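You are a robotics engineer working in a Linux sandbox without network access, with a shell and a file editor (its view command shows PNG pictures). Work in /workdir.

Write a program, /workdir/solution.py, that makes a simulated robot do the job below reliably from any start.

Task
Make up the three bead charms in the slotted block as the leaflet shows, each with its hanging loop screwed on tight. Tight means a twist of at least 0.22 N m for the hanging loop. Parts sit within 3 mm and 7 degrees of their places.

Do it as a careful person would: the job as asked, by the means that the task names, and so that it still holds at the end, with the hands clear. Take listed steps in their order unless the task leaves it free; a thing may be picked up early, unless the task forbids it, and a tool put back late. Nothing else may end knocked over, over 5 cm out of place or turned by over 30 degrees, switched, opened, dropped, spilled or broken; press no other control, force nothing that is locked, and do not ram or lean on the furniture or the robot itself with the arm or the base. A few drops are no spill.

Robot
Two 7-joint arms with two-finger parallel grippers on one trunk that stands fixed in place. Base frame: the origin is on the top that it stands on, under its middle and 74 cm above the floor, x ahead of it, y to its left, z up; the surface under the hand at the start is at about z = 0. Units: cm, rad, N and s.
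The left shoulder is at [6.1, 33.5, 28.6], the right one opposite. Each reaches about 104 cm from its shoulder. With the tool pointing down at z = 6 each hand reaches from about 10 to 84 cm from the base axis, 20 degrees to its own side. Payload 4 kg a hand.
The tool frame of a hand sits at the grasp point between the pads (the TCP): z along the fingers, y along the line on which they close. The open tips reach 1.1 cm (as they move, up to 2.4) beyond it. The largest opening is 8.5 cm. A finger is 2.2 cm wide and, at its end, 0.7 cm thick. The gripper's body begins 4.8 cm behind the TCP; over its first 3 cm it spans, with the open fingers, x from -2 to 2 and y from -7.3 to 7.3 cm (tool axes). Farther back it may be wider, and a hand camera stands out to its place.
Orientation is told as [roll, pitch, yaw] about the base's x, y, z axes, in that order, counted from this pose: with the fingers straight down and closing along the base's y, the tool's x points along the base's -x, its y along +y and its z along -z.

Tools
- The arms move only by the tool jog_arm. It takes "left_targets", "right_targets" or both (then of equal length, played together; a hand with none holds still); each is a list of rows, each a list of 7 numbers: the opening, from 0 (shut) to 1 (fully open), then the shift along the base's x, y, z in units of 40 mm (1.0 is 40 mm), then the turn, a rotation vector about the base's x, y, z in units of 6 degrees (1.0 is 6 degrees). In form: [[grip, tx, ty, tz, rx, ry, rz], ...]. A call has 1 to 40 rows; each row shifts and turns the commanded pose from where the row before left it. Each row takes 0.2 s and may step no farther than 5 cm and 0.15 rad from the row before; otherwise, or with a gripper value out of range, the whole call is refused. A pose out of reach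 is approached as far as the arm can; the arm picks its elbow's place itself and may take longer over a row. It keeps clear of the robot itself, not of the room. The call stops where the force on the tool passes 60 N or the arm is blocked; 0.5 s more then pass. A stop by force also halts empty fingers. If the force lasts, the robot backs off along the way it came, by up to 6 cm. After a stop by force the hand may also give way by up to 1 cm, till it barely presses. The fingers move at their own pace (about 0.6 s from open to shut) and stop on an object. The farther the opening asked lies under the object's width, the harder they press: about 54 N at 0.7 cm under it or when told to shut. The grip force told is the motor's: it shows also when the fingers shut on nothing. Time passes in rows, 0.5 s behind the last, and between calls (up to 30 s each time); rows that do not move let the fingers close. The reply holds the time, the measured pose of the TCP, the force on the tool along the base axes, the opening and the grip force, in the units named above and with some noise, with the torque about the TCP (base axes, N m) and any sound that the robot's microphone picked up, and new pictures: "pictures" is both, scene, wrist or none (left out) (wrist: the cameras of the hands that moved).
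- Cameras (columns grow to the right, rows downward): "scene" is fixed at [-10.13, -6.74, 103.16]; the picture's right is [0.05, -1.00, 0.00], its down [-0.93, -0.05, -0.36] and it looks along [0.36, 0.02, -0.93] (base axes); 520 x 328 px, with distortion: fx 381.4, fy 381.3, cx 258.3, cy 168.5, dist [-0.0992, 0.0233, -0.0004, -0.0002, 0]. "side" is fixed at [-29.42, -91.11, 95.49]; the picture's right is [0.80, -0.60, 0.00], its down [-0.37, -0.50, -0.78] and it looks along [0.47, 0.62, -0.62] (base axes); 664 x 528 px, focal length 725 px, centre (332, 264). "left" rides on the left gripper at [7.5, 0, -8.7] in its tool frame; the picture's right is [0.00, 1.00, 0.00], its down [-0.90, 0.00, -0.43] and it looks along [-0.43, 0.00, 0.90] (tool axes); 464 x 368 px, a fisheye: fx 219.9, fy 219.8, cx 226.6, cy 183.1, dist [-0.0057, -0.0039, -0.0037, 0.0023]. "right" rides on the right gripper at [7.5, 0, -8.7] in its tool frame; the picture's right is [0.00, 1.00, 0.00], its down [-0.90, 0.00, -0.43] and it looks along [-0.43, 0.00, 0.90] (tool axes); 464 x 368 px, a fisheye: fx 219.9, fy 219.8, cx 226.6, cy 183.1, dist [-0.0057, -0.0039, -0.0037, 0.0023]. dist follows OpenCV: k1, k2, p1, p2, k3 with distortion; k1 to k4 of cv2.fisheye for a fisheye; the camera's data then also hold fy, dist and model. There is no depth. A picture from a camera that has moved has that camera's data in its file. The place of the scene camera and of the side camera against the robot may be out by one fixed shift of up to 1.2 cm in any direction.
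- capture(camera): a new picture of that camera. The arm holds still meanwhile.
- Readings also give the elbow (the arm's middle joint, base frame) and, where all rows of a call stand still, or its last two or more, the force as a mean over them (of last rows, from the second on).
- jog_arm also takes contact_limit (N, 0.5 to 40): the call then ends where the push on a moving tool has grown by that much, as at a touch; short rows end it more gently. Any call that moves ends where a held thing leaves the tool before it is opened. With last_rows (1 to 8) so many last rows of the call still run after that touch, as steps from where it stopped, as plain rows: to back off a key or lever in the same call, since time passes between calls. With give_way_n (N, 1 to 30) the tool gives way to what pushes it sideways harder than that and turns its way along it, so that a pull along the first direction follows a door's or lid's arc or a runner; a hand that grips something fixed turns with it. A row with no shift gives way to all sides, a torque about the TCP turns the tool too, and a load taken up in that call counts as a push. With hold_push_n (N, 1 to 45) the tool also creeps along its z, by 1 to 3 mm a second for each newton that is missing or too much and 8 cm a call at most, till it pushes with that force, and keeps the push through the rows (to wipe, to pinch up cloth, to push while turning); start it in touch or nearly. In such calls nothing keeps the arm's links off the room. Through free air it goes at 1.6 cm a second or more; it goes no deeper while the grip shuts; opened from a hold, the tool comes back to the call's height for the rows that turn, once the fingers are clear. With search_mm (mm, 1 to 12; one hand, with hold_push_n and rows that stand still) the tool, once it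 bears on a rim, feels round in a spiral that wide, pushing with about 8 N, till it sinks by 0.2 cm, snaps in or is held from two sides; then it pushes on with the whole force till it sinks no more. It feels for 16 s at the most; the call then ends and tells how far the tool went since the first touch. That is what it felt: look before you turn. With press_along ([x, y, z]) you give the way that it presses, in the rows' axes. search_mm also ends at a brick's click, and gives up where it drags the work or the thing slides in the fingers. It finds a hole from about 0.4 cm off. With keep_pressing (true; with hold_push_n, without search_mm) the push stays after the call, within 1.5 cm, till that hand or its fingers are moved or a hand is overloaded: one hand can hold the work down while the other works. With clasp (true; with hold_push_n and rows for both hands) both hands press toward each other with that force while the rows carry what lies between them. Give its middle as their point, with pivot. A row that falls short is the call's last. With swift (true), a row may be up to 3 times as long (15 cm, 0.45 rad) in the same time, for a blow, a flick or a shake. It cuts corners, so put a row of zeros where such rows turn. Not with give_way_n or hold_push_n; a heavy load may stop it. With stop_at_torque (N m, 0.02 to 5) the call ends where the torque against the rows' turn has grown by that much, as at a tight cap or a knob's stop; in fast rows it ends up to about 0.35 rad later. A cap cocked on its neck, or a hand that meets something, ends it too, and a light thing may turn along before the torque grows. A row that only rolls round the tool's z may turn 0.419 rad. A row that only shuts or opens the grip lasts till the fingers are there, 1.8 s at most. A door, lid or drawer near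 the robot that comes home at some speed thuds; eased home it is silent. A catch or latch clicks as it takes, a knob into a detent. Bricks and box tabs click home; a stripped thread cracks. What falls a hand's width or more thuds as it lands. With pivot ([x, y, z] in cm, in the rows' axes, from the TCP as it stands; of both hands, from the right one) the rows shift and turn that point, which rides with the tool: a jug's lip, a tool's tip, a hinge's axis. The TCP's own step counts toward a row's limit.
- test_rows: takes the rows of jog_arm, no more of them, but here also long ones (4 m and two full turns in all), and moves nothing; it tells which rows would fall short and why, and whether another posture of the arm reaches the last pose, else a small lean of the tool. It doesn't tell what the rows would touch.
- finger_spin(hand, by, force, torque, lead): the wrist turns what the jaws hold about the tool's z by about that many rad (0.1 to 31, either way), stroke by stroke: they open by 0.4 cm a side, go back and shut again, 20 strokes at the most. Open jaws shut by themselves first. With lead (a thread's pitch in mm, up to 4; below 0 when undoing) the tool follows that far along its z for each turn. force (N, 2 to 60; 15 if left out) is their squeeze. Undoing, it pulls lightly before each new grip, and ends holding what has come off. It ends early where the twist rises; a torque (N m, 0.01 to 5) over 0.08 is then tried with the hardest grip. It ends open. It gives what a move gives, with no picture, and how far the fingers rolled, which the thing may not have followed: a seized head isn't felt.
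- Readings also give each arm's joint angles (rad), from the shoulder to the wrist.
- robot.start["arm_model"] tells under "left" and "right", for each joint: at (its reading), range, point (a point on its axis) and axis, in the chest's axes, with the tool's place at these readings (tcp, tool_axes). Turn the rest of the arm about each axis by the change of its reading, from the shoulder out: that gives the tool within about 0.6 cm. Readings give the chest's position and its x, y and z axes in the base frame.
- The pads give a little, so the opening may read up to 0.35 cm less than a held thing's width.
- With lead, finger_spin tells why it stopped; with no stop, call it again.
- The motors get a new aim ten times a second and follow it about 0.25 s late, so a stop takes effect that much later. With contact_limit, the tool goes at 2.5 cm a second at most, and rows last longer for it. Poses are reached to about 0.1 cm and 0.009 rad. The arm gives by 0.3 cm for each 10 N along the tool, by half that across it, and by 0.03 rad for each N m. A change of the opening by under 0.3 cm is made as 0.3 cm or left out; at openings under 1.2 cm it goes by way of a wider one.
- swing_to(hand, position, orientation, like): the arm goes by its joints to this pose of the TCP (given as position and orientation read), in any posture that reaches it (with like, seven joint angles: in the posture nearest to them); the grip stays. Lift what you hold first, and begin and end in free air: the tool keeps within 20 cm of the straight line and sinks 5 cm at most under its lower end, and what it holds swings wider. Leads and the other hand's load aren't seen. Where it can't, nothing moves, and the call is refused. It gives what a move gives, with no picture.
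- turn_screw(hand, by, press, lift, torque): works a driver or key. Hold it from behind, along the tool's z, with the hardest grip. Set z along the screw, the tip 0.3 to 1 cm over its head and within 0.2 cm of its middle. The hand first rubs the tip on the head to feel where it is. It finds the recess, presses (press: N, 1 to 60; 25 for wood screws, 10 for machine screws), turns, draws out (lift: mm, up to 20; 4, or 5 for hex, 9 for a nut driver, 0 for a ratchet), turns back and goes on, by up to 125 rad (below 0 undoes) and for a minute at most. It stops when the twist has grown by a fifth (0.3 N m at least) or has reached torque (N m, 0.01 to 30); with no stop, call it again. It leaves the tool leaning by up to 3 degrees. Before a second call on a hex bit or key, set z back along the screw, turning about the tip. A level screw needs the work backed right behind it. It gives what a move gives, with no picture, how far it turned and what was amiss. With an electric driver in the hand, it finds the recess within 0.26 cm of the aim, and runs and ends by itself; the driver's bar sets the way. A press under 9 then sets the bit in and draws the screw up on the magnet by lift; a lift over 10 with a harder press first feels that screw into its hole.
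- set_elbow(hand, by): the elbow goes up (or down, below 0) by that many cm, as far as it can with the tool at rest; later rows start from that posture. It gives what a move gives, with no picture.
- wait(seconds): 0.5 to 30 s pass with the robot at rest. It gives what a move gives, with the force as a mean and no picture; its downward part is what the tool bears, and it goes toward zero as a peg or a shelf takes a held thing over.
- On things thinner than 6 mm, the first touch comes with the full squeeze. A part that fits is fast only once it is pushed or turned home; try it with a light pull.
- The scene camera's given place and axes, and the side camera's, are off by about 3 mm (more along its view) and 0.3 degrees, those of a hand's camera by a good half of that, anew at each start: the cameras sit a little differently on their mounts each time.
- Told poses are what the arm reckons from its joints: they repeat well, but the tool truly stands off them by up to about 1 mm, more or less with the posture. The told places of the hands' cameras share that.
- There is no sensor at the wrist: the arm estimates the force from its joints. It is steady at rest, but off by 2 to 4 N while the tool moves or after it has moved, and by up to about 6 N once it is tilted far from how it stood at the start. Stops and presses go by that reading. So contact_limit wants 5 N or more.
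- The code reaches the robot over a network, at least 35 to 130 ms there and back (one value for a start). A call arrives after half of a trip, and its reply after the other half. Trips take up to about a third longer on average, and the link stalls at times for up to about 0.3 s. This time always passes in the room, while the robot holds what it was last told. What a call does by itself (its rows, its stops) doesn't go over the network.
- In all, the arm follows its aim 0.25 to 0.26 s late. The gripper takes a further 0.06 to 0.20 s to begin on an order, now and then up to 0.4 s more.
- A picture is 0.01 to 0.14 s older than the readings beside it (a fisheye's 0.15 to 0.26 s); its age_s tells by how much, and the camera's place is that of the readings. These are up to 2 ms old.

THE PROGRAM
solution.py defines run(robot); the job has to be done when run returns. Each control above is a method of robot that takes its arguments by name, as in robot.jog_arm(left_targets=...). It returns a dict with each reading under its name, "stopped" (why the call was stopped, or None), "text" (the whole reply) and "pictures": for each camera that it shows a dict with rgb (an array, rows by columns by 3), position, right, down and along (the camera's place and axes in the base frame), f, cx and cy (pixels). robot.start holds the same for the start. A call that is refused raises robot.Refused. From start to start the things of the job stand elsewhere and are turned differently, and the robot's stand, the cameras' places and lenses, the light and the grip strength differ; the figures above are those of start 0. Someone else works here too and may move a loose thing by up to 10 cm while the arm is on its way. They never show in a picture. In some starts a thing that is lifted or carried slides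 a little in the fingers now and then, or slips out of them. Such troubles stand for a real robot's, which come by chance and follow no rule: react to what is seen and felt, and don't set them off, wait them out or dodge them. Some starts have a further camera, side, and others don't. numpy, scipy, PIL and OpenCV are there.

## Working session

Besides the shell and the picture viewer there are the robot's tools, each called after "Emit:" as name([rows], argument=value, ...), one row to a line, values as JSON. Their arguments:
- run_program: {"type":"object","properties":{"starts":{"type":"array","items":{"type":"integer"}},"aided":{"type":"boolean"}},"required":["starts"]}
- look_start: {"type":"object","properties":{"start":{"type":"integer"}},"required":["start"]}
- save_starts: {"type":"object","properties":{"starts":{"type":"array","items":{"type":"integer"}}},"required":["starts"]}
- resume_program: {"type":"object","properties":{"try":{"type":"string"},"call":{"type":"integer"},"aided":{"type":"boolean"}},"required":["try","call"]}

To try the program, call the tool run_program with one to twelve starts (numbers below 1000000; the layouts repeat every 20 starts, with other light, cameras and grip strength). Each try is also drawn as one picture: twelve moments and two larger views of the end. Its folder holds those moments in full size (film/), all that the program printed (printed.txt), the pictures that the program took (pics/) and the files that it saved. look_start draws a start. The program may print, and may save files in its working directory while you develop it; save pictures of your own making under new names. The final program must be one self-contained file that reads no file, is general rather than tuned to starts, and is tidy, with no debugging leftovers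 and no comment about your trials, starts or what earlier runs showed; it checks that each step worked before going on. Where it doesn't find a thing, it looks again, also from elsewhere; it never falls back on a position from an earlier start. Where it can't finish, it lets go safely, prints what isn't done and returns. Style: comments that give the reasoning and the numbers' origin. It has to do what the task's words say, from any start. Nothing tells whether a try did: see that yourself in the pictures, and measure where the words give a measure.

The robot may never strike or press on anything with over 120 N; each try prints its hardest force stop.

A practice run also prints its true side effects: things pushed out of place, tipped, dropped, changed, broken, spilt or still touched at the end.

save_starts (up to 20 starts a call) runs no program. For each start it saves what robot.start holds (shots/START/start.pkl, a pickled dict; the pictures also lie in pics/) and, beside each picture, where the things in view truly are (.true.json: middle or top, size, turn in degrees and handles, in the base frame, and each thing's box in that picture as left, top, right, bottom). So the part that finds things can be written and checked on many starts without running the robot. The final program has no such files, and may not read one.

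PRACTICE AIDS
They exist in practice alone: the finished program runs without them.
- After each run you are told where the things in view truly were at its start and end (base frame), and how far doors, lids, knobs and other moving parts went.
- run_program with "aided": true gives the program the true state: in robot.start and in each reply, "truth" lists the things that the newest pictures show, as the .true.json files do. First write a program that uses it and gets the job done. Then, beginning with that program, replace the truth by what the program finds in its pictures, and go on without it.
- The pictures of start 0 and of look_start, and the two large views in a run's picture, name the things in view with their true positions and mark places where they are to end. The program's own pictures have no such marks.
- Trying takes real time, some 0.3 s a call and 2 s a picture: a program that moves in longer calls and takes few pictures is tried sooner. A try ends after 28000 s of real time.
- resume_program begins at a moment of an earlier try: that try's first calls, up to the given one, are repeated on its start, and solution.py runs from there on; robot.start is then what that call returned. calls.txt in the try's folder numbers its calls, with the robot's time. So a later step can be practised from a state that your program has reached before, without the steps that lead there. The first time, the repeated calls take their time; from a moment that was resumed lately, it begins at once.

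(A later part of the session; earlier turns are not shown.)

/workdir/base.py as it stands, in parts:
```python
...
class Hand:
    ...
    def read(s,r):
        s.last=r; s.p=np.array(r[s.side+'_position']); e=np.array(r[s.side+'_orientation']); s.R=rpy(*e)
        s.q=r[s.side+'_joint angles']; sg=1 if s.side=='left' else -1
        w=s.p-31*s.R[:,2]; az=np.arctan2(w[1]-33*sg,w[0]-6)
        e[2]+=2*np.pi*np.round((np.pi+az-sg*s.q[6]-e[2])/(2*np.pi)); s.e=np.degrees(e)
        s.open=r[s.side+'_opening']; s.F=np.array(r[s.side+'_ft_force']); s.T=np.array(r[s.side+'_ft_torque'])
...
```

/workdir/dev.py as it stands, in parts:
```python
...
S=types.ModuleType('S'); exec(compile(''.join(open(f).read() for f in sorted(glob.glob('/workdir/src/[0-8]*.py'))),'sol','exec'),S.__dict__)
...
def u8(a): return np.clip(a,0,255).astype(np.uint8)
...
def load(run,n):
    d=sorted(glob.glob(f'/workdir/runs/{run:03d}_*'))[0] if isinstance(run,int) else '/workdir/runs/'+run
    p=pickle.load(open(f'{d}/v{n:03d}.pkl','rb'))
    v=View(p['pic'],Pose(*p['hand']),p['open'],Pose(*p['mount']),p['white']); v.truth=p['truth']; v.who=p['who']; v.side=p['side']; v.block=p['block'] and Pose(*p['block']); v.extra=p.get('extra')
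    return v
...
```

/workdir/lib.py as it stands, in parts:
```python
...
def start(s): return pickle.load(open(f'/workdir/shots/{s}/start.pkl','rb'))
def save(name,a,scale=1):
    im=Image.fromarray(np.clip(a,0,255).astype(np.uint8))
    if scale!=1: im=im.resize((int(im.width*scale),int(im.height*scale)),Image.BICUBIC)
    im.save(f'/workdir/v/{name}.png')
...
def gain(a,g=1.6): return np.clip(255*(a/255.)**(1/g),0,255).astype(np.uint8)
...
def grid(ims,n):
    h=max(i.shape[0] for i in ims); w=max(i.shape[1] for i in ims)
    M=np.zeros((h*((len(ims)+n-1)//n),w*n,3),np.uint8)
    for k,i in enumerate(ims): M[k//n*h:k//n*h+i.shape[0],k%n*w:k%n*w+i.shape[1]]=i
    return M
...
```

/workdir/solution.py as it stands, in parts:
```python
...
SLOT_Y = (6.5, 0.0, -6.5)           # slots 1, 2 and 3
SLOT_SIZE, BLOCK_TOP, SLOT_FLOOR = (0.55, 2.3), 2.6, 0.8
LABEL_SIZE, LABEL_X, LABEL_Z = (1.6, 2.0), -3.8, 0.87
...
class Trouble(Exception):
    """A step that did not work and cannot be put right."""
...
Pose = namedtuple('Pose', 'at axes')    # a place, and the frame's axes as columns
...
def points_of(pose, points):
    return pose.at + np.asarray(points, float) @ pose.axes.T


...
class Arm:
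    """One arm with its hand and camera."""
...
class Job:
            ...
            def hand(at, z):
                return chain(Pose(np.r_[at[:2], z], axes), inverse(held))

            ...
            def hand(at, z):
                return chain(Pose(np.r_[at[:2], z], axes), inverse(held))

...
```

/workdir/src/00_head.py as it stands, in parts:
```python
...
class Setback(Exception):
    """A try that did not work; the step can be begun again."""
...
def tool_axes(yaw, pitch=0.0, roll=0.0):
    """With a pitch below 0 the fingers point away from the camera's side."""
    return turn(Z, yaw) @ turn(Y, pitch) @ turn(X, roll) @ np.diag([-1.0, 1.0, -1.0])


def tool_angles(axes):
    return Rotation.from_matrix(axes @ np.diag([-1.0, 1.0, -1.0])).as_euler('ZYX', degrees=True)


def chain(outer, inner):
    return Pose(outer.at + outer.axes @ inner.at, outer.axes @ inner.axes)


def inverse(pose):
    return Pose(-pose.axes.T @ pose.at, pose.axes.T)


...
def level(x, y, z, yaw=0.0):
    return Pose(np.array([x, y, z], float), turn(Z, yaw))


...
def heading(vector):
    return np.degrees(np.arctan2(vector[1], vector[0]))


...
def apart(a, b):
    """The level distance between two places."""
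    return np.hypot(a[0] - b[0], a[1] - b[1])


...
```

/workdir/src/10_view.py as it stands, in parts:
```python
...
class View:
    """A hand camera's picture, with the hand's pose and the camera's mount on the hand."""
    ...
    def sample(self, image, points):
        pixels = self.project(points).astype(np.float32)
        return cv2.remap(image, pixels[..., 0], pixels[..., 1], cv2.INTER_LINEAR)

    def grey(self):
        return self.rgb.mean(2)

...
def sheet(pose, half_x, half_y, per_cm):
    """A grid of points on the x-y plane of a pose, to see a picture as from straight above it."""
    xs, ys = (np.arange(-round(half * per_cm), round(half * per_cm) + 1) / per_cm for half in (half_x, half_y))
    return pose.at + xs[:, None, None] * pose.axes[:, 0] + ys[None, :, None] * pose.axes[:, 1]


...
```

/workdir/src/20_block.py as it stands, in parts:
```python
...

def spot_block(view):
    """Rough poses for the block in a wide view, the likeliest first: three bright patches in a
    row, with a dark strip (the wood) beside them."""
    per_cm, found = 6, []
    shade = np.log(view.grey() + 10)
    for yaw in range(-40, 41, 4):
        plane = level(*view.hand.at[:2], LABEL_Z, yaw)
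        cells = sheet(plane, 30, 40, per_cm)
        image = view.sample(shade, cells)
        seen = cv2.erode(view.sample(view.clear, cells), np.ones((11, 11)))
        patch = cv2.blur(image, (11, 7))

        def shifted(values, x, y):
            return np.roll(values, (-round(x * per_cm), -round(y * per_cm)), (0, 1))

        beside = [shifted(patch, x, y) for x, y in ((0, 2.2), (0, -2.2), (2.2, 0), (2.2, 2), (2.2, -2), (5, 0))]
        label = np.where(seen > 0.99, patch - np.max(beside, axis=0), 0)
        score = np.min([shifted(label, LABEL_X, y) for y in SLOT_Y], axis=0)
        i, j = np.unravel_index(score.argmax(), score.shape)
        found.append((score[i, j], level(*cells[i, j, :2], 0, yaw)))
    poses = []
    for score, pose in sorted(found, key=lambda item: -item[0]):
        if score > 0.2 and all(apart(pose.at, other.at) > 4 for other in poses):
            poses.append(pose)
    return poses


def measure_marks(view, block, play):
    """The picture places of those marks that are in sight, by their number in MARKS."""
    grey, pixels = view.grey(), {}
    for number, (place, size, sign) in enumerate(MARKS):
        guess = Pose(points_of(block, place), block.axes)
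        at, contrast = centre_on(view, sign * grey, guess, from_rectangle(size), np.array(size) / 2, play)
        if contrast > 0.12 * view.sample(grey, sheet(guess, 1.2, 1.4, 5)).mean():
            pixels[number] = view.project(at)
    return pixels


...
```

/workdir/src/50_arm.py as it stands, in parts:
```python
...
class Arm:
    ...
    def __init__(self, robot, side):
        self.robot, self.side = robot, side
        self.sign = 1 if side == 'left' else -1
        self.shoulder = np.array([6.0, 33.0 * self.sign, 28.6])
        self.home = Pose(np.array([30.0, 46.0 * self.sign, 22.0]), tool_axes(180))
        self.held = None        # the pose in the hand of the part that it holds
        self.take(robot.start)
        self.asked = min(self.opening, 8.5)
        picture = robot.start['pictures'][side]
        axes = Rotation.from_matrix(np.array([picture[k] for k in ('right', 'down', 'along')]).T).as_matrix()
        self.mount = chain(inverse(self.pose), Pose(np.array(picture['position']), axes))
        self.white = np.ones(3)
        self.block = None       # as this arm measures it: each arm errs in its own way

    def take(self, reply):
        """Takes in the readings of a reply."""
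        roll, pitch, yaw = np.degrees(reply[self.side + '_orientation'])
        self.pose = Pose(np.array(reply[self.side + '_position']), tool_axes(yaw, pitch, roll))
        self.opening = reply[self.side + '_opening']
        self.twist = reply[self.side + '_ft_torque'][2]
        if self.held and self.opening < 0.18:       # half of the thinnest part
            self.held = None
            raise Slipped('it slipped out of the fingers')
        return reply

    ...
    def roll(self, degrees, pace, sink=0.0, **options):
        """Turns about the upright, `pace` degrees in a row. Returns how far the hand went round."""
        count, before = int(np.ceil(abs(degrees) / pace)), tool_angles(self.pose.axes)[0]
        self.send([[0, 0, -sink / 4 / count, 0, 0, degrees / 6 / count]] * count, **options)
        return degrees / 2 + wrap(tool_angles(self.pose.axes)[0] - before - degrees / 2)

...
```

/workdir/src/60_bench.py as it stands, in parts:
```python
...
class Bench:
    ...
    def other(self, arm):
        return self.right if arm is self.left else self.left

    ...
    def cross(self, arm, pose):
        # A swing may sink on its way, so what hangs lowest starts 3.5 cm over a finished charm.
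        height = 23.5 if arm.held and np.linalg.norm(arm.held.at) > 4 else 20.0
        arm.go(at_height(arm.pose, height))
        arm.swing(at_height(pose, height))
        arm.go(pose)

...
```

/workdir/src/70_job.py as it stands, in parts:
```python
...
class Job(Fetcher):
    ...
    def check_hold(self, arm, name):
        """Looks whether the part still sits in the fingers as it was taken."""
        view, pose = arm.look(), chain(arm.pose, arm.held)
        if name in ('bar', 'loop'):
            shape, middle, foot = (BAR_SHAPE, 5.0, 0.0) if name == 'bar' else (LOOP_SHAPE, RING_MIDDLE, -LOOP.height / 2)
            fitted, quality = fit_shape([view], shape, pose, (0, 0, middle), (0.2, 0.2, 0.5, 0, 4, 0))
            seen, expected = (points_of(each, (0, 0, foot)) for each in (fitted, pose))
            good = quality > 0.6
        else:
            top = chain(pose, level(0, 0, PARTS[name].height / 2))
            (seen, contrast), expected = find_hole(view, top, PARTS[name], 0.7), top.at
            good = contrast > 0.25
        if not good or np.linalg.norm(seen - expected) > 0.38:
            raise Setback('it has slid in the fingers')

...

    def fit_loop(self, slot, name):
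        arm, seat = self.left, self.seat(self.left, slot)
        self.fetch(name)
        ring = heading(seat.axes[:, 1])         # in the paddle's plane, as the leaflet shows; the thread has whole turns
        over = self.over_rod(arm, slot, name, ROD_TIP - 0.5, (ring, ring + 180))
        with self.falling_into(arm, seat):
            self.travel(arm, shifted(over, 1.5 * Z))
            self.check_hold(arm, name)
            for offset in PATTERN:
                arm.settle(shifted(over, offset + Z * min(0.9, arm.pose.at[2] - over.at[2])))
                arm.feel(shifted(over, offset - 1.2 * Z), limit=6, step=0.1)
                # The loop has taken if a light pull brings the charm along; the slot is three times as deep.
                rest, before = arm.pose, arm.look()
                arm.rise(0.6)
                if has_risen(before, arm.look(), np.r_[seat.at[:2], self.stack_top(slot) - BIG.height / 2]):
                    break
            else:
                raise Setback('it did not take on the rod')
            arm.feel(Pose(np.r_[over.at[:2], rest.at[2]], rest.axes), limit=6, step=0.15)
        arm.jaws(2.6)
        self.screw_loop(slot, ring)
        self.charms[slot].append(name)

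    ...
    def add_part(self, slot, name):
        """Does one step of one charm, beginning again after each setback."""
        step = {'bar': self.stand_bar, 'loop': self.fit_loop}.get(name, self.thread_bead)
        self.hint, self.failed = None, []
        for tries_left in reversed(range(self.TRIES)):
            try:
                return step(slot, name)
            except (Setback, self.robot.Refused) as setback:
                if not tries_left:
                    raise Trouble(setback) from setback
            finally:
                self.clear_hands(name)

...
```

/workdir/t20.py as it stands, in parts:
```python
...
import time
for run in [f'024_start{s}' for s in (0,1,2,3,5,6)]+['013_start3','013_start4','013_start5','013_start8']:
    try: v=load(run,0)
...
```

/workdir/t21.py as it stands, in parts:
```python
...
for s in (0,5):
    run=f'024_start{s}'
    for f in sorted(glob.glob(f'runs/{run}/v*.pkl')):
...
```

View /workdir/v/a.png

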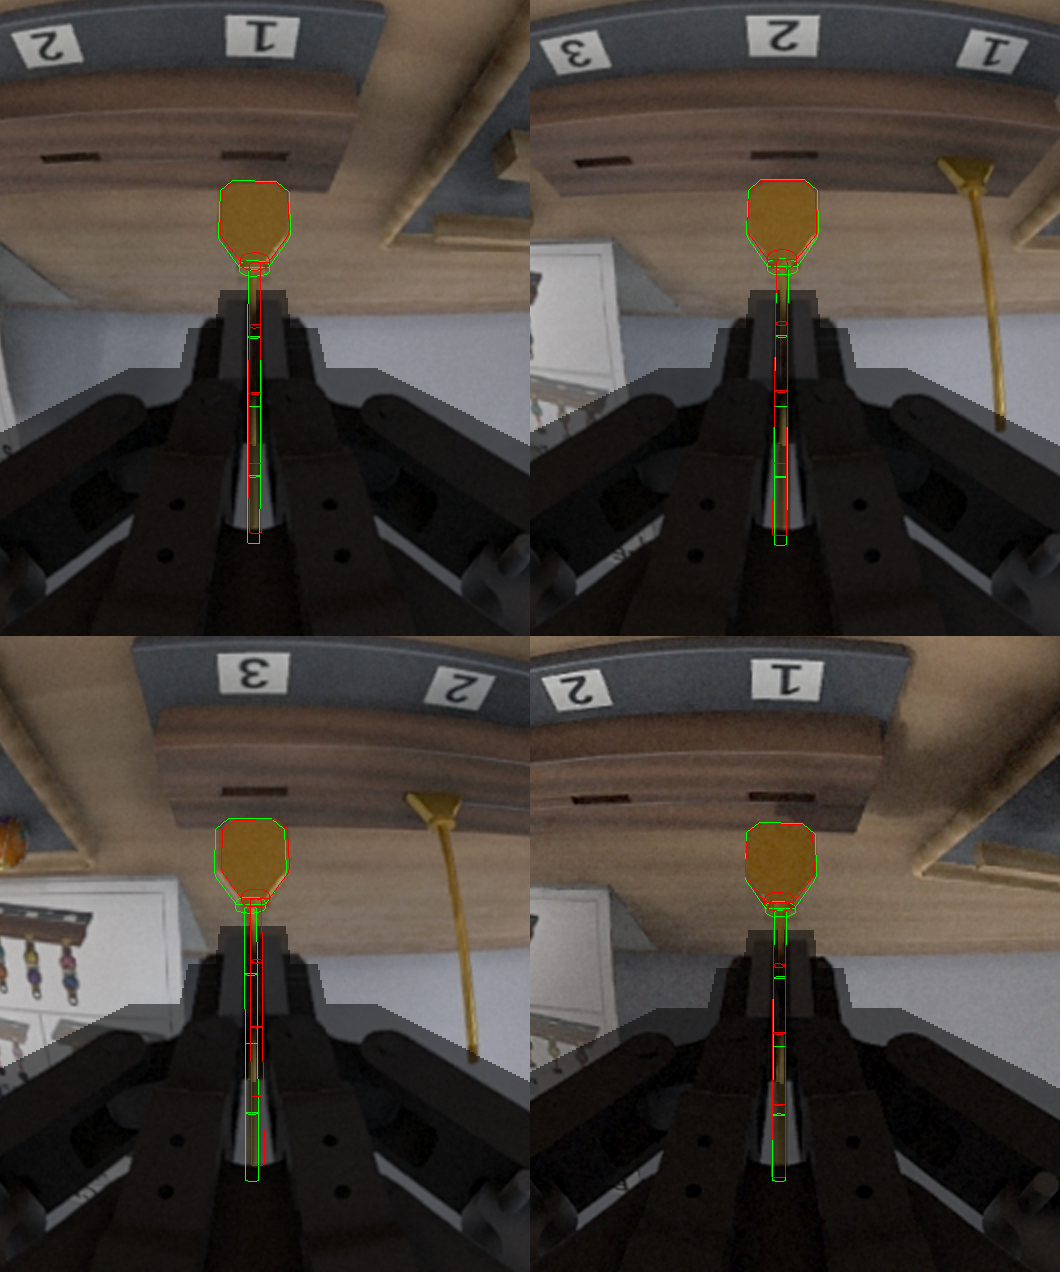

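```bash
cd /workdir; grep -h -B3 -A3 SLID runs/0*/log.txt | cut -c1-260 | head -60; ls runs | tail -12
```

```text
[824s v4]    -> 0.06 [ 52.  15.   6. 116.  10.  64.  28.]
[825s v5] look l ['experiment', 'set_loop'] [27.8 17.  16. ] [100. -18.  -0.] [ 51  18   5 119  10  58  28]
[825s v5]    HELD loop true-pred [ -6.62  26.03 -12.58] tool [-21.6    1.94  20.24] tilt 0 yaw -62.00 open 1.40
[826s v5]    SLID hanging loop [-21.82   1.87  19.36] tilt 0 yaw -62.00 at [21.1, 43.5, 1.9] open 1.40 tcp [27.75 17.11 15.13] [100. -18.   0.]
[831s v5]    ! l [27.78 17.05 14.57] [100. -18.   0.] [ 51  20   5 120  10  55  27] [1.6 0.9 0.9] stopped in row 12 (left hand): CONTACT
[831s v5] sunk (0, 0) 0.20
[832s v6] look l ['experiment', 'set_loop'] [27.8 17.  14.6] [100. -18.   0.] [ 51  20   5 120  10  55  27]
--
[990s v14]    -> 0.05 [ 46.  22.  -1. 105.   2.  71.   2.]
[992s v15] look l ['experiment', 'set_loop'] [28.1 10.6 16. ] [130. -18.  -0.] [ 45  25  -1 108   2  65   2]
[992s v15]    HELD loop true-pred [ -6.63  32.5  -12.51] tool [-23.91 -15.86  20.82] tilt 0 yaw -62.00 open 1.35
[993s v15]    SLID hanging loop [-24.04 -16.05  20.24] tilt 0 yaw -62.00 at [21.1, 43.5, 1.9] open 1.35 tcp [27.96 10.54 15.14] [130. -18.  -0.]
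[998s v15]    ! l [28.08 10.54 14.55] [130. -18.  -0.] [ 45  26  -1 109   2  63   2] [ 1.6 -0.1  0.6] stopped in row 12 (left hand): CONTACT
[998s v15] sunk (0, 0) 0.21
[999s v16] look l ['experiment', 'set_loop'] [28.1 10.5 14.6] [130. -18.  -0.] [ 45  26  -1 109   2  63   2]
--
[446s v43]    ! r [ 42.23 -27.42  17.56] [180.   0.   0.] [  8  17   0 113   0  50  -9] [ 1.4 -0.1  1.2] stops so far: 1, the hardest at 61 N
[446s v43] swing r [37.7  -5.52 17.5 ] [-135.    0.    0.] [ 41.  23.   0. 103.   0.  53.   4.]
[448s v43]    ! r [37.7  -5.5  17.43] [-135.    0.   -0.] [ 41  23   0 103   0  53   4] [ 1.  -0.6  1.5] stops so far: 1, the hardest at 61 N
[448s v43]    SLID spacer disc [ 0.03 -0.08 -0.8 ] tilt 0 yaw -117.00 at [37.7, -5.4, 16.2] open 2.16 tcp [37.7  -5.5  17.43] [-135.    0.   -0.]
[448s v43]    -> 0.07 [ 41.  23.   0. 103.  -0.  53.   4.]
[448s v43]    ! r [37.7  -5.6  16.37] [-135.   -0.    0.] [ 41  24   0 104   0  52   5] [0.3 0.2 2.1] stops so far: 1, the hardest at 61 N
[449s v43]    ! r [37.69 -5.61 16.41] [-135.   -0.    0.] [ 41  24   0 104   0  52   5] [0.3 0.4 2. ] stops so far: 1, the hardest at 61 N
018_start4
019_start4
020_start4
021_start0
022_start4
023_start4
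024_start0
024_start1
024_start2
024_start3
024_start5
024_start6
```

```bash
cd /workdir; grep -l "SLID spacer" runs/*/log.txt; grep -h -B22 -A8 "SLID spacer" runs/0*/log.txt | cut -c1-250; grep -c SLID runs/02*/log.txt; cat runs/024_start2/printed.txt | tail -20; ls runs/024_start2 | head -20
```

```text
runs/024_start3/log.txt
[432s v41]    -> 0.07 [  8.  29.  -0. 120.   0.  31.  -9.]
[433s v41]    ! r [ 42.16 -27.41   5.54] [-180.   -0.    0.] [  8  32   0 121   0  28  -9] [-0.3  0.   3. ] stops so far: 1, the hardest at 61 N
[434s v41]    ! r [ 42.17 -27.41   5.57] [-180.    0.    0.] [  8  32   0 121   0  28  -9] [0.1 0.  3.2] stops so far: 1, the hardest at 61 N
[434s v42] look r ['thread_bead', 'pick_bead'] [ 42.2 -27.4   5.6] [-180.    0.    0.] [  8  32   0 121   0  28  -9]
[434s v42] top [ 42.2  -27.42   1.43] 0.65 [-0.02 -0.06  0.  ]
[434s v42]    TRUE spacer err [ 0.   -0.02  0.03] 0
[435s v42]    ! r [ 42.3  -27.4    4.24] [180.   0.   0.] [  8  34   0 121   0  25  -8] [-0.6 -0.5  4.4] stops so far: 1, the hardest at 61 N
[436s v42]    ! r [ 42.11 -27.47   4.37] [180.   0.   0.] [  8  33   0 121   0  25  -8] [ 0.  -0.1  3.1] stops so far: 1, the hardest at 61 N
[436s v42]    ! r [ 42.25 -27.37   4.27] [-180.    0.    0.] [  9  34   0 121   0  25  -8] [-0.5 -0.4  3.4] stops so far: 1, the hardest at 61 N
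[437s v42]    ! r [ 42.19 -27.48   4.24] [180.   0.   0.] [  8  34   0 121   0  25  -8] [0.2 0.3 3.4] stops so far: 1, the hardest at 61 N
[438s v42]    ! r [ 42.15 -27.39   3.09] [-180.    0.    0.] [  9  35   0 122   0  23  -8] [ 0.9 -0.3  3.4] stops so far: 1, the hardest at 61 N
[439s v42]    ! r [ 42.27 -27.45   3.13] [180.   0.   0.] [  8  35   0 122   0  23  -8] [ 0.5 -0.1  2.6] stops so far: 1, the hardest at 61 N
[440s v42]    ! r [ 42.17 -27.39   3.12] [-180.    0.    0.] [  9  35   0 122   0  23  -8] [ 0.9 -0.2  2.4] stops so far: 1, the hardest at 61 N
[441s v42]    ! r [ 42.17 -27.39   3.03] [-180.    0.    0.] [  8  35   0 122   0  23  -8] [1.  0.  2.3] stops so far: 1, the hardest at 61 N
[442s v42]    ! r [ 42.17 -27.39   3.03] [180.   0.   0.] [  9  35   0 122   0  23  -9] [ 0.8 -0.1  2.8] stops so far: 1, the hardest at 61 N
[443s v42]    ! r [ 42.17 -27.39   3.03] [180.   0.   0.] [  9  35   0 122   0  23  -9] [ 0.9 -0.1  2.7] stops so far: 1, the hardest at 61 N
[443s v43] look r ['thread_bead', 'pick_bead'] [ 42.2 -27.4   3. ] [180.   0.   0.] [  9  35   0 122   0  23  -9]
[443s v43] jaws 2.19
[444s v43]    ! r [ 42.2  -27.48   6.62] [180.   0.   0.] [  8  30   0 120   0  30  -8] [ 1.3  0.4 -0.6] stops so far: 1, the hardest at 61 N
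[446s v43]    ! r [ 42.23 -27.42  17.56] [180.   0.   0.] [  8  17   0 113   0  50  -9] [ 1.4 -0.1  1.2] stops so far: 1, the hardest at 61 N
[446s v43] swing r [37.7  -5.52 17.5 ] [-135.    0.    0.] [ 41.  23.   0. 103.   0.  53.   4.]
[448s v43]    ! r [37.7  -5.5  17.43] [-135.    0.   -0.] [ 41  23   0 103   0  53   4] [ 1.  -0.6  1.5] stops so far: 1, the hardest at 61 N
[448s v43]    SLID spacer disc [ 0.03 -0.08 -0.8 ] tilt 0 yaw -117.00 at [37.7, -5.4, 16.2] open 2.16 tcp [37.7  -5.5  17.43] [-135.    0.   -0.]
[448s v43]    -> 0.07 [ 41.  23.   0. 103.  -0.  53.   4.]
[448s v43]    ! r [37.7  -5.6  16.37] [-135.   -0.    0.] [ 41  24   0 104   0  52   5] [0.3 0.2 2.1] stops so far: 1, the hardest at 61 N
[449s v43]    ! r [37.69 -5.61 16.41] [-135.   -0.    0.] [ 41  24   0 104   0  52   5] [0.3 0.4 2. ] stops so far: 1, the hardest at 61 N
[449s v44] look r ['attempt', 'thread_bead'] [37.7 -5.6 16.4] [-135.   -0.    0.] [ 41  24   0 104   0  52   5]
[449s v44] held hole [0. 0. 0.] 0.00 2.16
[449s v44] tip [ 0.07 -0.01 11.  ] 0.87
[449s v44]    HELD spacer true-pred [-0.01  0.09  0.87] tool [ 0.06 -0.07 -0.87] tilt 0 yaw -116.00 open 2.16
[450s v44]    ! r [37.8  -5.45 14.7 ] [-135.   -0.    0.] [ 41  26   0 105   0  49   4] [ 0.2 -0.7  2.2] stops so far: 1, the hardest at 61 N
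runs/020_start4/log.txt:2
runs/021_start0/log.txt:0
runs/022_start4/log.txt:0
runs/023_start4/log.txt:0
runs/024_start0/log.txt:0
runs/024_start1/log.txt:0
runs/024_start2/log.txt:0
runs/024_start3/log.txt:1
runs/024_start5/log.txt:0
runs/024_start6/log.txt:0
sim 988.4 real 920 views 102
calls.txt
film
film.png
log.txt
pics
printed.txt
solution.py
v000.pkl
v001.pkl
v002.pkl
v003.pkl
v004.pkl
v005.pkl
v006.pkl
v007.pkl
v008.pkl
v009.pkl
v010.pkl
v011.pkl
v012.pkl
```

```bash
cd /workdir; python3 - <<'E'
p='src/70_job.py'; s=open(p).read()
s=s.replace("""        if not good or np.linalg.norm(seen - expected) > 0.38:
""","""        sight = expected - view.camera.at       # one view tells little along this line
        if not good or np.linalg.norm(np.cross(seen - expected, sight)) > 0.3 * np.linalg.norm(sight):
""")
s=s.replace("def fit_loop(self, slot, name)","def add_loop(self, slot, name)").replace("'loop': self.fit_loop","'loop': self.add_loop")
open(p,'w').write(s)
E
cat > t22.py <<'E'
from dev import *
v=load('024_start1',0); print(v.hand.at,tool_angles(v.hand.axes))
a=cv2.resize(gain(u8(v.rgb),1.2),None,fx=2,fy=2,interpolation=cv2.INTER_CUBIC)
c=sheet(level(*v.hand.at[:2],LABEL_Z),30,40,8)[::-1,::-1]
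save('a',grid([a,gain(u8(v.sample(v.rgb*v.clear[...,None],c.copy())),1.2)],2))
E
python3 t22.py
```

```text
[33.   10.03 27.06] [ 1.79976661e+02  1.14591559e-01 -1.71887339e-01]
```

View /workdir/v/a.png

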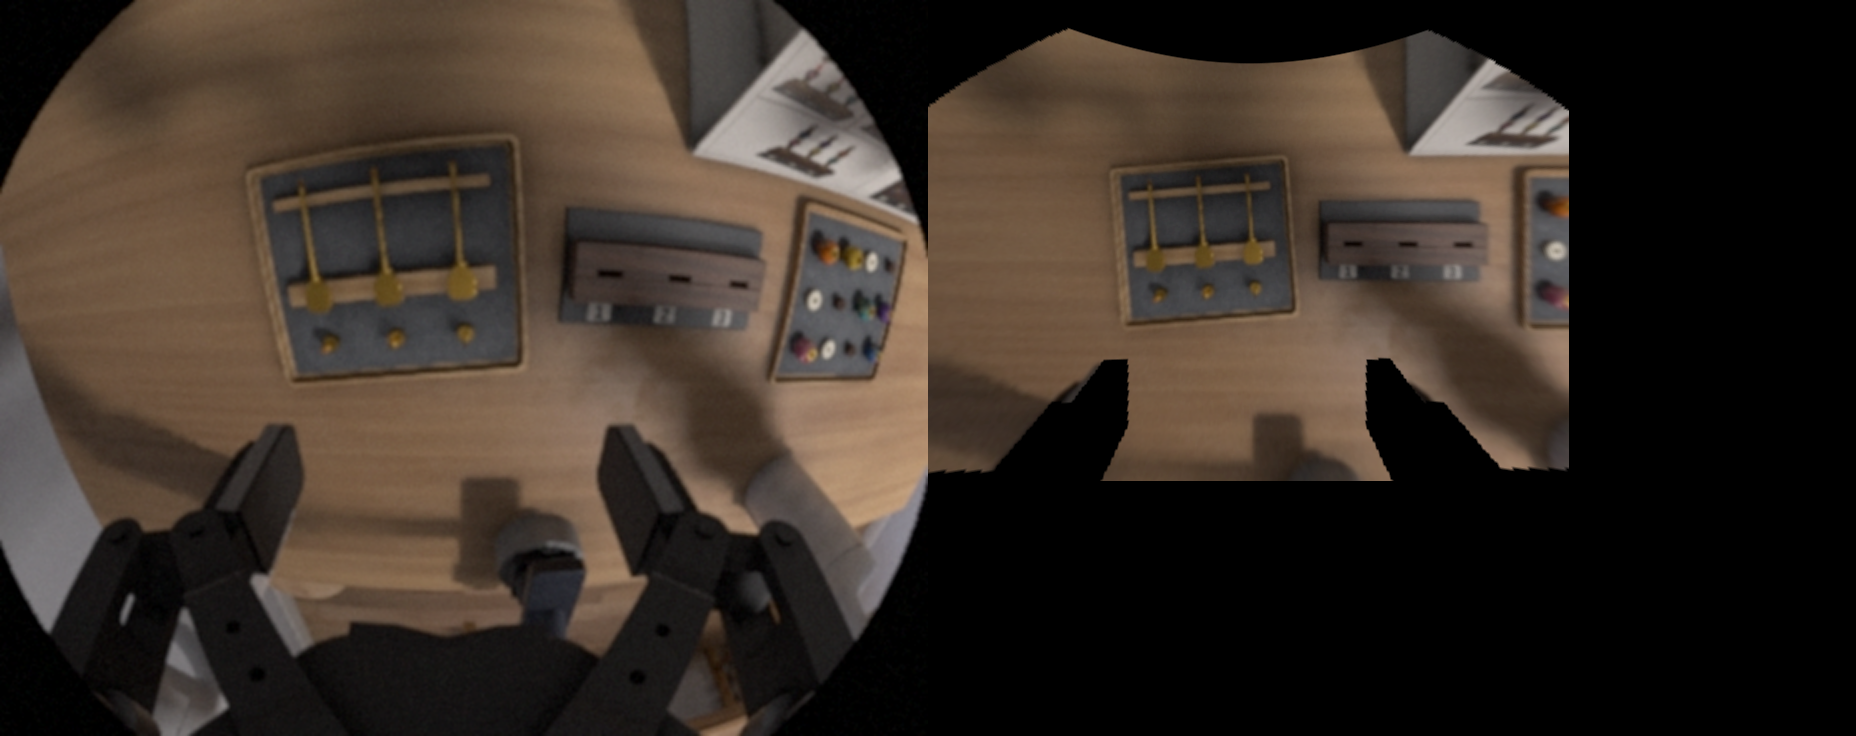

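```bash
cd /workdir; python3 - <<'E'
p='src/20_block.py'; s=open(p).read()
a=s.index('def spot_block'); b=s.index('def measure_marks')
s=s[:a]+'''def spot_block(view):
    """Rough poses for the block in a wide view, the likeliest first: where each of its marks
    stands out against what lies beside it."""
    per_cm, found = 6, []
    shade = np.log(view.grey() + 10)

    def moved(values, x, y):
        return np.roll(values, (-round(x * per_cm), -round(y * per_cm)), (0, 1))

    for yaw in range(-40, 41, 3):
        cells, scores = sheet(level(*view.hand.at[:2], 0, yaw), 26, 36, per_cm), []
        for x, z, sign, size, around in ((LABEL_X, LABEL_Z, 1, (9, 7), ((0, 2.2), (0, -2.2))),
                                         (0, BLOCK_TOP, -1, (9, 3), ((0, 2.2), (0, -2.2), (0.8, 0), (-0.8, 0)))):
            patch = cv2.blur(view.sample(sign * shade, cells + z * Z), size)
            seen = cv2.erode(view.sample(view.clear, cells + z * Z), np.ones((27, 27))) > 0.99
            contrast = seen * (patch - np.max([moved(patch, *offset) for offset in around], axis=0))
            scores += [moved(contrast, x, y) for y in SLOT_Y]
        score = np.min(scores, axis=0)
        i, j = np.unravel_index(score.argmax(), score.shape)
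        found.append((score[i, j], level(*cells[i, j], yaw)))
    poses = []
    for score, pose in sorted(found, key=lambda item: -item[0]):
        if score > 0.06 and all(apart(pose.at, other.at) > 4 for other in poses):
            poses.append(pose)
    return poses


'''+s[b:]
open(p,'w').write(s)
E
cat > t23.py <<'E'
import dev
from dev import *
import time,re
np.set_printoptions(suppress=True,precision=2)
src=open('src/20_block.py').read().replace("poses.append(pose)","poses.append(pose); print(round(float(score),2),end=' ')").replace('0.06 and','0.02 and')
exec(src,dev.S.__dict__); sb=dev.S.spot_block
for run in [f'024_start{s}' for s in (0,1,2,3,5,6)]+['013_start3','013_start4','013_start5','013_start8']:
    try: v=load(run,0)
    except Exception as e: print(run,e); continue
    t=time.time(); print(run,[(p.at[:2].round(1).tolist(),round(heading(p.axes[:,0]))) for p in sb(v)],round(time.time()-t,1))
for s in range(20):
    st=lib.start(s)
    for side in ('left','right'):
        p=st['pictures'][side]; hand=Pose(np.array(st[side+'_position']),tool_axes(0))
        axes = Rotation.from_matrix(np.array([p[k] for k in ('right', 'down', 'along')]).T).as_matrix()
        v=View(p,hand,8.5,chain(inverse(hand),Pose(np.array(p['position']),axes)),np.ones(3))
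        if side=='left': print(s,side,hand.at,[(p.at[:2].round(1).tolist(),round(heading(p.axes[:,0]))) for p in sb(v)])
E
python3 t23.py
```

```text
0.4 0.02 024_start0 [([28.0, 0.9], -1), ([37.2, 25.3], -22)] 1.1
0.19 0.08 024_start1 [([32.8, -8.7], 2), ([35.8, 1.8], -28)] 1.2
0.48 0.02 024_start2 [([38.0, 1.0], -1), ([36.2, 14.3], 17)] 1.2
0.38 0.02 024_start3 [([37.7, 1.2], -1), ([31.8, 26.8], -16)] 1.2
0.3 0.06 024_start5 [([27.9, 1.3], -1), ([29.5, 26.9], 35)] 1.1
0.32 0.02 024_start6 [([32.9, -8.6], 2), ([37.8, 16.9], 38)] 1.2
013_start3 [Errno 2] No such file or directory: '/workdir/runs/013_start3/v000.pkl'
013_start4 [Errno 2] No such file or directory: '/workdir/runs/013_start4/v000.pkl'
013_start5 [Errno 2] No such file or directory: '/workdir/runs/013_start5/v000.pkl'
013_start8 [Errno 2] No such file or directory: '/workdir/runs/013_start8/v000.pkl'
0.02 0 left [44.46 11.75 25.68] [([36.6, 25.2], -22)]
0.02 1 left [53.96 -6.41 30.58] [([39.7, 12.2], 20)]
0.58 0.04 0.03 0.03 0.03 2 left [43.17 15.89 29.12] [([37.6, 1.2], -1), ([37.6, 6.2], -28), ([35.7, 14.7], 17), ([44.0, 24.2], 23), ([39.9, 11.4], -19)]
0.53 0.03 0.03 3 left [44.1  12.93 33.3 ] [([37.6, 0.9], -1), ([40.8, 11.2], -31), ([43.7, 16.7], -28)]
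4 left [45.56 29.66 26.51] []
0.3 0.04 0.03 0.03 0.02 5 left [43.13 15.91 27.34] [([27.4, 0.7], -1), ([31.0, 11.1], -37), ([29.7, 28.7], 38), ([36.4, 24.8], -31), ([37.4, 32.2], 14)]
0.43 0.03 6 left [37.59  0.56 26.16] [([32.4, -9.0], -1), ([33.8, 17.9], 35)]
0.52 7 left [36.81  7.85 34.87] [([27.7, 1.2], -1)]
0.31 0.04 0.03 0.03 8 left [45.17 30.35 28.23] [([27.8, 11.0], -1), ([32.4, 27.6], -16), ([30.8, 21.8], -28), ([34.7, 35.8], 20)]
0.09 9 left [46.05 28.96 26.4 ] [([37.3, 33.1], 17)]
0.45 0.02 10 left [37.47 -3.87 34.65] [([32.7, -8.8], -1), ([44.7, -33.0], -25)]
0.51 11 left [42.68 17.27 27.82] [([27.7, 1.1], 2)]
0.44 0.06 12 left [43.74 14.27 30.14] [([27.8, 1.0], -1), ([36.8, 24.4], -28)]
0.07 0.02 13 left [46.68 27.81 25.44] [([36.5, 30.6], 14), ([33.3, 22.8], -22)]
14 left [58.73 -5.92 24.62] []
0.42 0.04 0.04 15 left [43.54 14.95 25.27] [([32.9, 0.9], 2), ([41.7, 27.9], 26), ([33.0, 5.7], -25)]
0.37 0.02 16 left [42.58 17.32 33.93] [([27.5, 0.7], -1), ([27.2, 5.7], -25)]
0.55 0.02 17 left [37.61  1.08 24.9 ] [([27.7, -3.9], -1), ([35.7, 21.6], 17)]
0.45 0.03 18 left [43.7  14.35 27.52] [([27.5, 0.6], -1), ([35.7, 26.7], 17)]
19 left [53.19 29.39 26.91] []
```

```bash
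cd /workdir; sed -i 's/if score > 0.06 and/if score > 0.1 and/' src/20_block.py
cat > src/90_dev.py <<'E'


import pickle, sys, time, traceback
np.set_printoptions(suppress=True, precision=2, linewidth=200)
LOG=open('log.txt','w'); NV=[0]; T0=time.time(); NOW=[0]; TRUTH=[None]; EVENTS=[]
def _f(a):
    if isinstance(a,Pose): return f'<{a.at.round(2)} z{a.axes[:,2].round(2).tolist()} h{heading(a.axes[:,1])-90:.0f}>'
    if isinstance(a,(float,np.floating)): return f'{a:.2f}'
    return str(a)
def note(*a): print(f'[{NOW[0]:.0f}s v{NV[0]-1}]',*map(_f,a),file=LOG,flush=True)
def where(n=3): return '/'.join([f.name for f in traceback.extract_stack()[:-2] if f.name not in('run','<module>','<genexpr>','wrapped','take','_run')][-n:])
def state(arm): return f'{arm.side[0]} {arm.pose.at.round(2)} {tool_angles(arm.pose.axes).round()} q{arm.joints.round().astype(int)} F{arm.force} o{arm.opening}'
_take=Arm.take
def take(self,reply):
    NOW[0]=reply.get('time_s',0); TRUTH[0]=reply.get('truth') or TRUTH[0]
    self.joints=np.degrees(reply[self.side+'_joint angles']); self.force=np.array(reply[self.side+'_ft_force'])
    try: return _take(self,reply)
    finally:
        extra=[l for l in reply.get('text','').split('\n') if l and not l.startswith(('time_s','left_','right_','chest','truth','left joints','right joints','stops so far'))]
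        if extra and reply is not self.robot.start:
            text=' | '.join(extra).replace("the force on the tool changed by as much as was asked; the commanded pose now lies on the row's line, as far along as the tool got",'CONTACT')
            note('   !',where(3),state(self),text[:260])
            if 'CONTACT' not in text and 'torque' not in text: EVENTS.append(f'{NOW[0]:.0f}s {text[:70]}')
        track(self,reply)
def track(arm,reply):
    t=reply.get('truth')
    if not arm.held or not t: arm.tracked=None; return
    def local(x): return points_of(inverse(arm.pose),np.array(x['centre'],float))
    old=getattr(arm,'tracked',None)
    c=[x for x in t if not old or x['name']==old[0]]
    if old and 'loop' in old[0]: c=[x for x in c if np.linalg.norm(local(x))<5]
    if not c: return
    x=min(c,key=lambda x:np.linalg.norm(local(x)-(old[1] if old else (0,0,1.8))))
    d=local(x)
    if not old:
        if np.linalg.norm(d-(0,0,1.8))<4.5: arm.tracked=(x['name'],d)
    elif np.linalg.norm(d-old[1])>0.25:
        note('   SLID',x['name'],d-old[1],'tilt',x['tilt'],'yaw',x['yaw'],'at',x['centre'],state(arm)); arm.tracked=(x['name'],d) if np.linalg.norm(d)<6 else None
Arm.take=take
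class Spy:
    def __init__(self,robot): self._r=robot
    def __getattr__(self,k): return getattr(self._r,k)
    def capture(self,**k):
        r=self._r.capture(**k); self.last=r; TRUTH[0]=r.get('truth'); return r
    def swing_to(self,**k):
        try: return self._r.swing_to(**k)
        except self._r.Refused as e: note('   SWING REFUSED',np.round(k['position'],1),np.degrees(k['orientation']).round(),str(e)[:200]); EVENTS.append('swing refused'); raise
    def jog_arm(self,**k):
        try: return self._r.jog_arm(**k)
        except self._r.Refused as e: note('   JOG REFUSED',where(),str(e)[:200]); EVENTS.append('jog refused'); raise
_look=Arm.look
def look(self):
    v=_look(self); p=self.robot.last['pictures'][self.side]; v.truth=TRUTH[0]; v.n=NV[0]; NV[0]+=1
    who=where(4).split('/')
    pickle.dump(dict(pic={k:p[k] for k in('rgb','f','fy','cx','cy','dist')},hand=tuple(v.hand),open=self.opening,mount=tuple(self.mount),white=self.white,truth=v.truth,side=self.side,who=who,block=self.block and tuple(self.block),extra=dict(held=self.held and tuple(self.held))),open(f'v{v.n:03d}.pkl','wb'))
    note('look','/'.join(who),state(self))
    return v
Arm.look=look
def _init(self,*a):
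    Exception.__init__(self,*a); note('!!!',type(self).__name__,where(3),*a); EVENTS.append(f'{NOW[0]:.0f}s {type(self).__name__} {STEP[0]}: {a[0]}')
Setback.__init__=Trouble.__init__=_init; STEP=['']
KIND={'bar':'bar','dark':'dark','spacer':'spacer','loop':'loop'}
def nearest(name,at):
    t=[x for x in TRUTH[0] or [] if KIND.get(name,'confetti') in x['name']]
    return min(t,key=lambda x:np.linalg.norm(np.array(x['centre'])-at)) if t else None
def versus(name,pose):
    c=points_of(pose,(0,0,{'bar':5.5,'loop':0.7}.get(name,0))); t=nearest(name,c)
    return f"true-est {np.array(t['centre'])-c} tilt {t['tilt']} yaw {t['yaw']}" if t else ''
def spy(owner,name,after=None,before=None):
    f=owner[name] if isinstance(owner,dict) else getattr(owner,name)
    def wrapped(*a,**k):
        if before: before(*a,**k)
        r=f(*a,**k)
        if after: after(r,*a,**k)
        return r
    owner.__setitem__(name,wrapped) if isinstance(owner,dict) else setattr(owner,name,wrapped)
G=globals()
def _step(job,slot,name): STEP[0]=f'{name}{slot+1}'; note('=====',STEP[0],f'{time.time()-T0:.0f}r')
spy(Job,'add_part',before=_step)
spy(Job,'find',lambda r,job,name: note('found',name,r.pose,versus(name,r.pose)))
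spy(Job,'calibrate',lambda r,job,arm,b: note('calibrate',arm.side,r,arm.block))
spy(Job,'lift',lambda r,job,arm,*a: note('lifted',state(arm),'held',arm.held,versus(STEP[0][:-1],chain(arm.pose,arm.held))))
spy(Job,'check_hold',before=lambda job,arm,name: note('hold',versus(name,chain(arm.pose,arm.held))))
spy(Job,'let_go',lambda r,job,arm,*a: note('let go',state(arm)))
spy(Job,'free_spot',lambda r,*a: note('free spot',r))
spy(Arm,'jaws',lambda r,arm,o: o==0 and note('   shut',where(2),r))
spy(Arm,'swing',lambda r,arm,p: (abs(arm.joints[2])>8) and note('   swung',state(arm)))
spy(G,'fit_bar',lambda r,*a: note('   fit_bar',*r))
spy(G,'fit_loop',lambda r,*a: note('   fit_loop',*r))
spy(G,'fit_shape',lambda r,v,s,p,*a: 'fit_loop' not in where(4) and 'fit_bar' not in where(4) and note('   fit',where(1),*r,'moved',r[0].at-p.at))
spy(G,'find_hole',lambda r,v,top,*a: note('   hole',where(1),r[0]-top.at,r[1]))
spy(G,'has_risen',lambda r,*a: note('   risen',r))
spy(G,'spot_brass',lambda r,*a: note('   brass',[p.at[:2].round(1).tolist() for p in r[0]],[p.at[:2].round(1).tolist() for p in r[1]]))
spy(G,'spot_beads',lambda r,*a: note('   beads',[(s.name,*s.at[:2].round().astype(int).tolist(),round(s.strength,1)) for s in r]))
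def _roll(r,arm,d,*a,**k):
    t=[(x['name'][:4],x['centre'],x['yaw'],x['tilt']) for x in TRUTH[0] or [] if apart(x['centre'],arm.pose.at)<2 and ('loop' in x['name'] or 'bar' in x['name'])]
    note(f'   roll {d:.0f} {r:.1f} T{arm.twist}',state(arm),t)
spy(Arm,'roll',_roll)
_run=run
def run(robot):
    try: _run(Spy(robot))
    except Exception: traceback.print_exc(file=sys.stdout)
    print('sim',NOW[0],'real',round(time.time()-T0),'views',NV[0],len(EVENTS),EVENTS[:8])
E
cat > mk.sh <<'E'
#!/bin/sh
# usage: mk.sh [final | extra files...]
cd /workdir
if [ "$1" = final ]; then cat src/[0-8]*.py > solution.py; else cat src/[0-9]*.py "$@" > solution.py; fi
python3 -m py_compile solution.py
E
cat > t24.py <<'E'
from dev import *
import time
np.set_printoptions(suppress=True,precision=2)
for s in (2,5):
    run=f'024_start{s}'
    for f in sorted(glob.glob(f'runs/{run}/v*.pkl')):
        n=int(f[-7:-4]); v=load(run,n)
        if v.side=='left' and n>8: print(n,v.who[-2:],v.hand.at.round(1),tool_angles(v.hand.axes).round(),v.camera.at.round(1))
    break
E
python3 t24.py; python3 -m pyflakes solution.py 2>&1 | head -3; python3 -c "
import pickle; s=pickle.load(open('shots/0/start.pkl','rb')); print(list(s))"
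```

```text
9 ['view_down', 'view_from'] [30.6 28.9 16.2] [165.   0.   0.] [37.7 27.  25. ]
10 ['stand_bar', 'pick_bar'] [40.3 19.2  7.2] [ 0. 45. -0.] [41.3 19.3 18.7]
11 ['stand_bar', 'pick_bar'] [40.3 19.3  3.3] [ 1. 45.  0.] [41.2 19.3 14.8]
12 ['attempt', 'stand_bar'] [36.5  7.5  9.9] [  0. -45.   0.] [25.   7.5 10.7]
13 ['attempt', 'stand_bar'] [33.6  7.6  9.7] [  1. -45.  -0.] [22.2  7.4 10.6]
14 ['view_down', 'view_from'] [30.4 29.  16.2] [165.   0.   0.] [37.6 27.1 25. ]
15 ['stand_bar', 'pick_bar'] [40.2 25.2  7.3] [ 1. 45.  0.] [41.1 25.2 18.7]
16 ['stand_bar', 'pick_bar'] [40.3 25.2  3.2] [ 1. 45.  0.] [41.3 25.1 14.7]
17 ['attempt', 'stand_bar'] [36.6  1.1  9.8] [  1. -45.  -1.] [25.2  1.  10.9]
18 ['attempt', 'stand_bar'] [33.8  1.1  9.7] [  1. -45.  -1.] [22.4  1.  10.8]
19 ['view_down', 'view_from'] [30.5 28.9 16.2] [165.  -0.   0.] [37.7 27.  24.9]
20 ['stand_bar', 'pick_bar'] [37.8  4.6  6.6] [91. 45.  0.] [37.8  5.6 18. ]
21 ['view_down', 'view_from'] [30.5 29.  16.1] [165.   0.   0.] [37.6 27.  24.9]
22 ['stand_bar', 'pick_bar'] [40.2 31.   7.2] [ 0. 45.  1.] [41.2 30.9 18.7]
23 ['stand_bar', 'pick_bar'] [40.2 31.   3.3] [ 0. 45. -0.] [41.2 31.  14.7]
24 ['attempt', 'stand_bar'] [36.6 -5.4  9.8] [  0. -45.  -0.] [25.2 -5.4 10.7]
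25 ['attempt', 'stand_bar'] [33.8 -5.5  9.7] [  1. -45.  -0.] [22.4 -5.5 10.6]
75 ['view_down', 'view_from'] [26.4 32.2 13.2] [135.   0.   0.] [31.6 27.  22. ]
76 ['view_down', 'view_from'] [23.8 17.2  7.5] [-165.    0.    0.] [31.  19.1 16.3]
77 ['set_loop', 'pick_loop'] [31.  19.2  7.2] [150.  -0.  -0.] [37.4 15.5 16. ]
78 ['set_loop', 'pick_loop'] [31.  19.2  6.4] [149.   0.   0.] [37.3 15.4 15.1]
79 ['set_loop', 'pick_loop'] [31.  19.2  3.1] [149.   0.   0.] [37.3 15.4 11.9]
80 ['attempt', 'set_loop'] [37.7  7.4 15.6] [70.  0.  0.] [35.2  0.5 24.4]
81 ['attempt', 'set_loop'] [37.7  7.5 14.2] [70.  0.  0.] [35.2  0.5 23. ]
82 ['attempt', 'set_loop'] [37.7  7.5 14.8] [70.  0.  0.] [35.2  0.5 23.6]
83 ['attempt', 'set_loop'] [37.7  7.5 17.5] [70. -0. -0.] [35.1  0.5 26.3]
84 ['view_down', 'view_from'] [26.4 32.2 13.1] [135.   0.  -0.] [31.6 26.9 21.9]
85 ['view_down', 'view_from'] [25.8 19.8  7.5] [-135.   -0.   -0.] [31.1 25.1 16.2]
86 ['set_loop', 'pick_loop'] [31.  25.1  7.2] [165.   0.   0.] [38.  23.2 16. ]
87 ['set_loop', 'pick_loop'] [31.  25.1  6.4] [163.  -0.   0.] [38.1 22.9 15.1]
88 ['set_loop', 'pick_loop'] [31.  25.1  3.2] [163.  -0.   0.] [38.2 23.  11.9]
89 ['attempt', 'set_loop'] [37.7  1.1 15.6] [109.  -0.   0.] [40.2 -5.9 24.4]
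90 ['attempt', 'set_loop'] [37.8  0.9 14.3] [110.  -0.   1.] [40.4 -6.1 23. ]
91 ['attempt', 'set_loop'] [37.8  1.  14.8] [110.  -0.   0.] [40.3 -6.  23.6]
92 ['attempt', 'set_loop'] [37.8  1.  17.5] [110.  -0.   0.] [40.3 -5.9 26.3]
93 ['view_down', 'view_from'] [26.4 32.2 13.3] [135.  -0.  -0.] [31.6 26.9 22. ]
94 ['view_down', 'view_from'] [28.9 23.8  7.5] [-105.    0.   -0.] [30.8 30.9 16.3]
95 ['set_loop', 'pick_loop'] [31.  31.   7.2] [-180.   -3.    0.] [38.9 31.  15.6]
96 ['set_loop', 'pick_loop'] [31.  30.9  6.4] [151.  -3.  -0.] [37.8 27.1 14.8]
97 ['set_loop', 'pick_loop'] [31.  30.9  3.2] [151.  -3.   0.] [37.9 27.  11.6]
98 ['attempt', 'set_loop'] [37.8 -5.5 15.7] [130.  -3.   0.] [ 42.9 -11.6  24.1]
99 ['attempt', 'set_loop'] [37.9 -5.6 14.3] [130.  -3.   0.] [ 42.9 -11.6  22.7]
100 ['attempt', 'set_loop'] [37.8 -5.6 14.8] [130.  -3.   0.] [ 42.9 -11.6  23.2]
101 ['attempt', 'set_loop'] [37.8 -5.5 17.6] [130.  -3.  -0.] [ 42.9 -11.5  25.9]
python3.13: No module named pyflakes
['stopped', 'text', 'time_s', 'left_position', 'left_orientation', 'left_ft_force', 'left_ft_torque', 'left_opening', 'left_grip_force', 'left_joint angles', 'left_elbow', 'right_position', 'right_orientation', 'right_ft_force', 'right_ft_torque', 'right_opening', 'right_grip_force', 'right_joint angles', 'right_elbow', 'chest position', 'chest axes', 'pictures', 'arm_model']
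```

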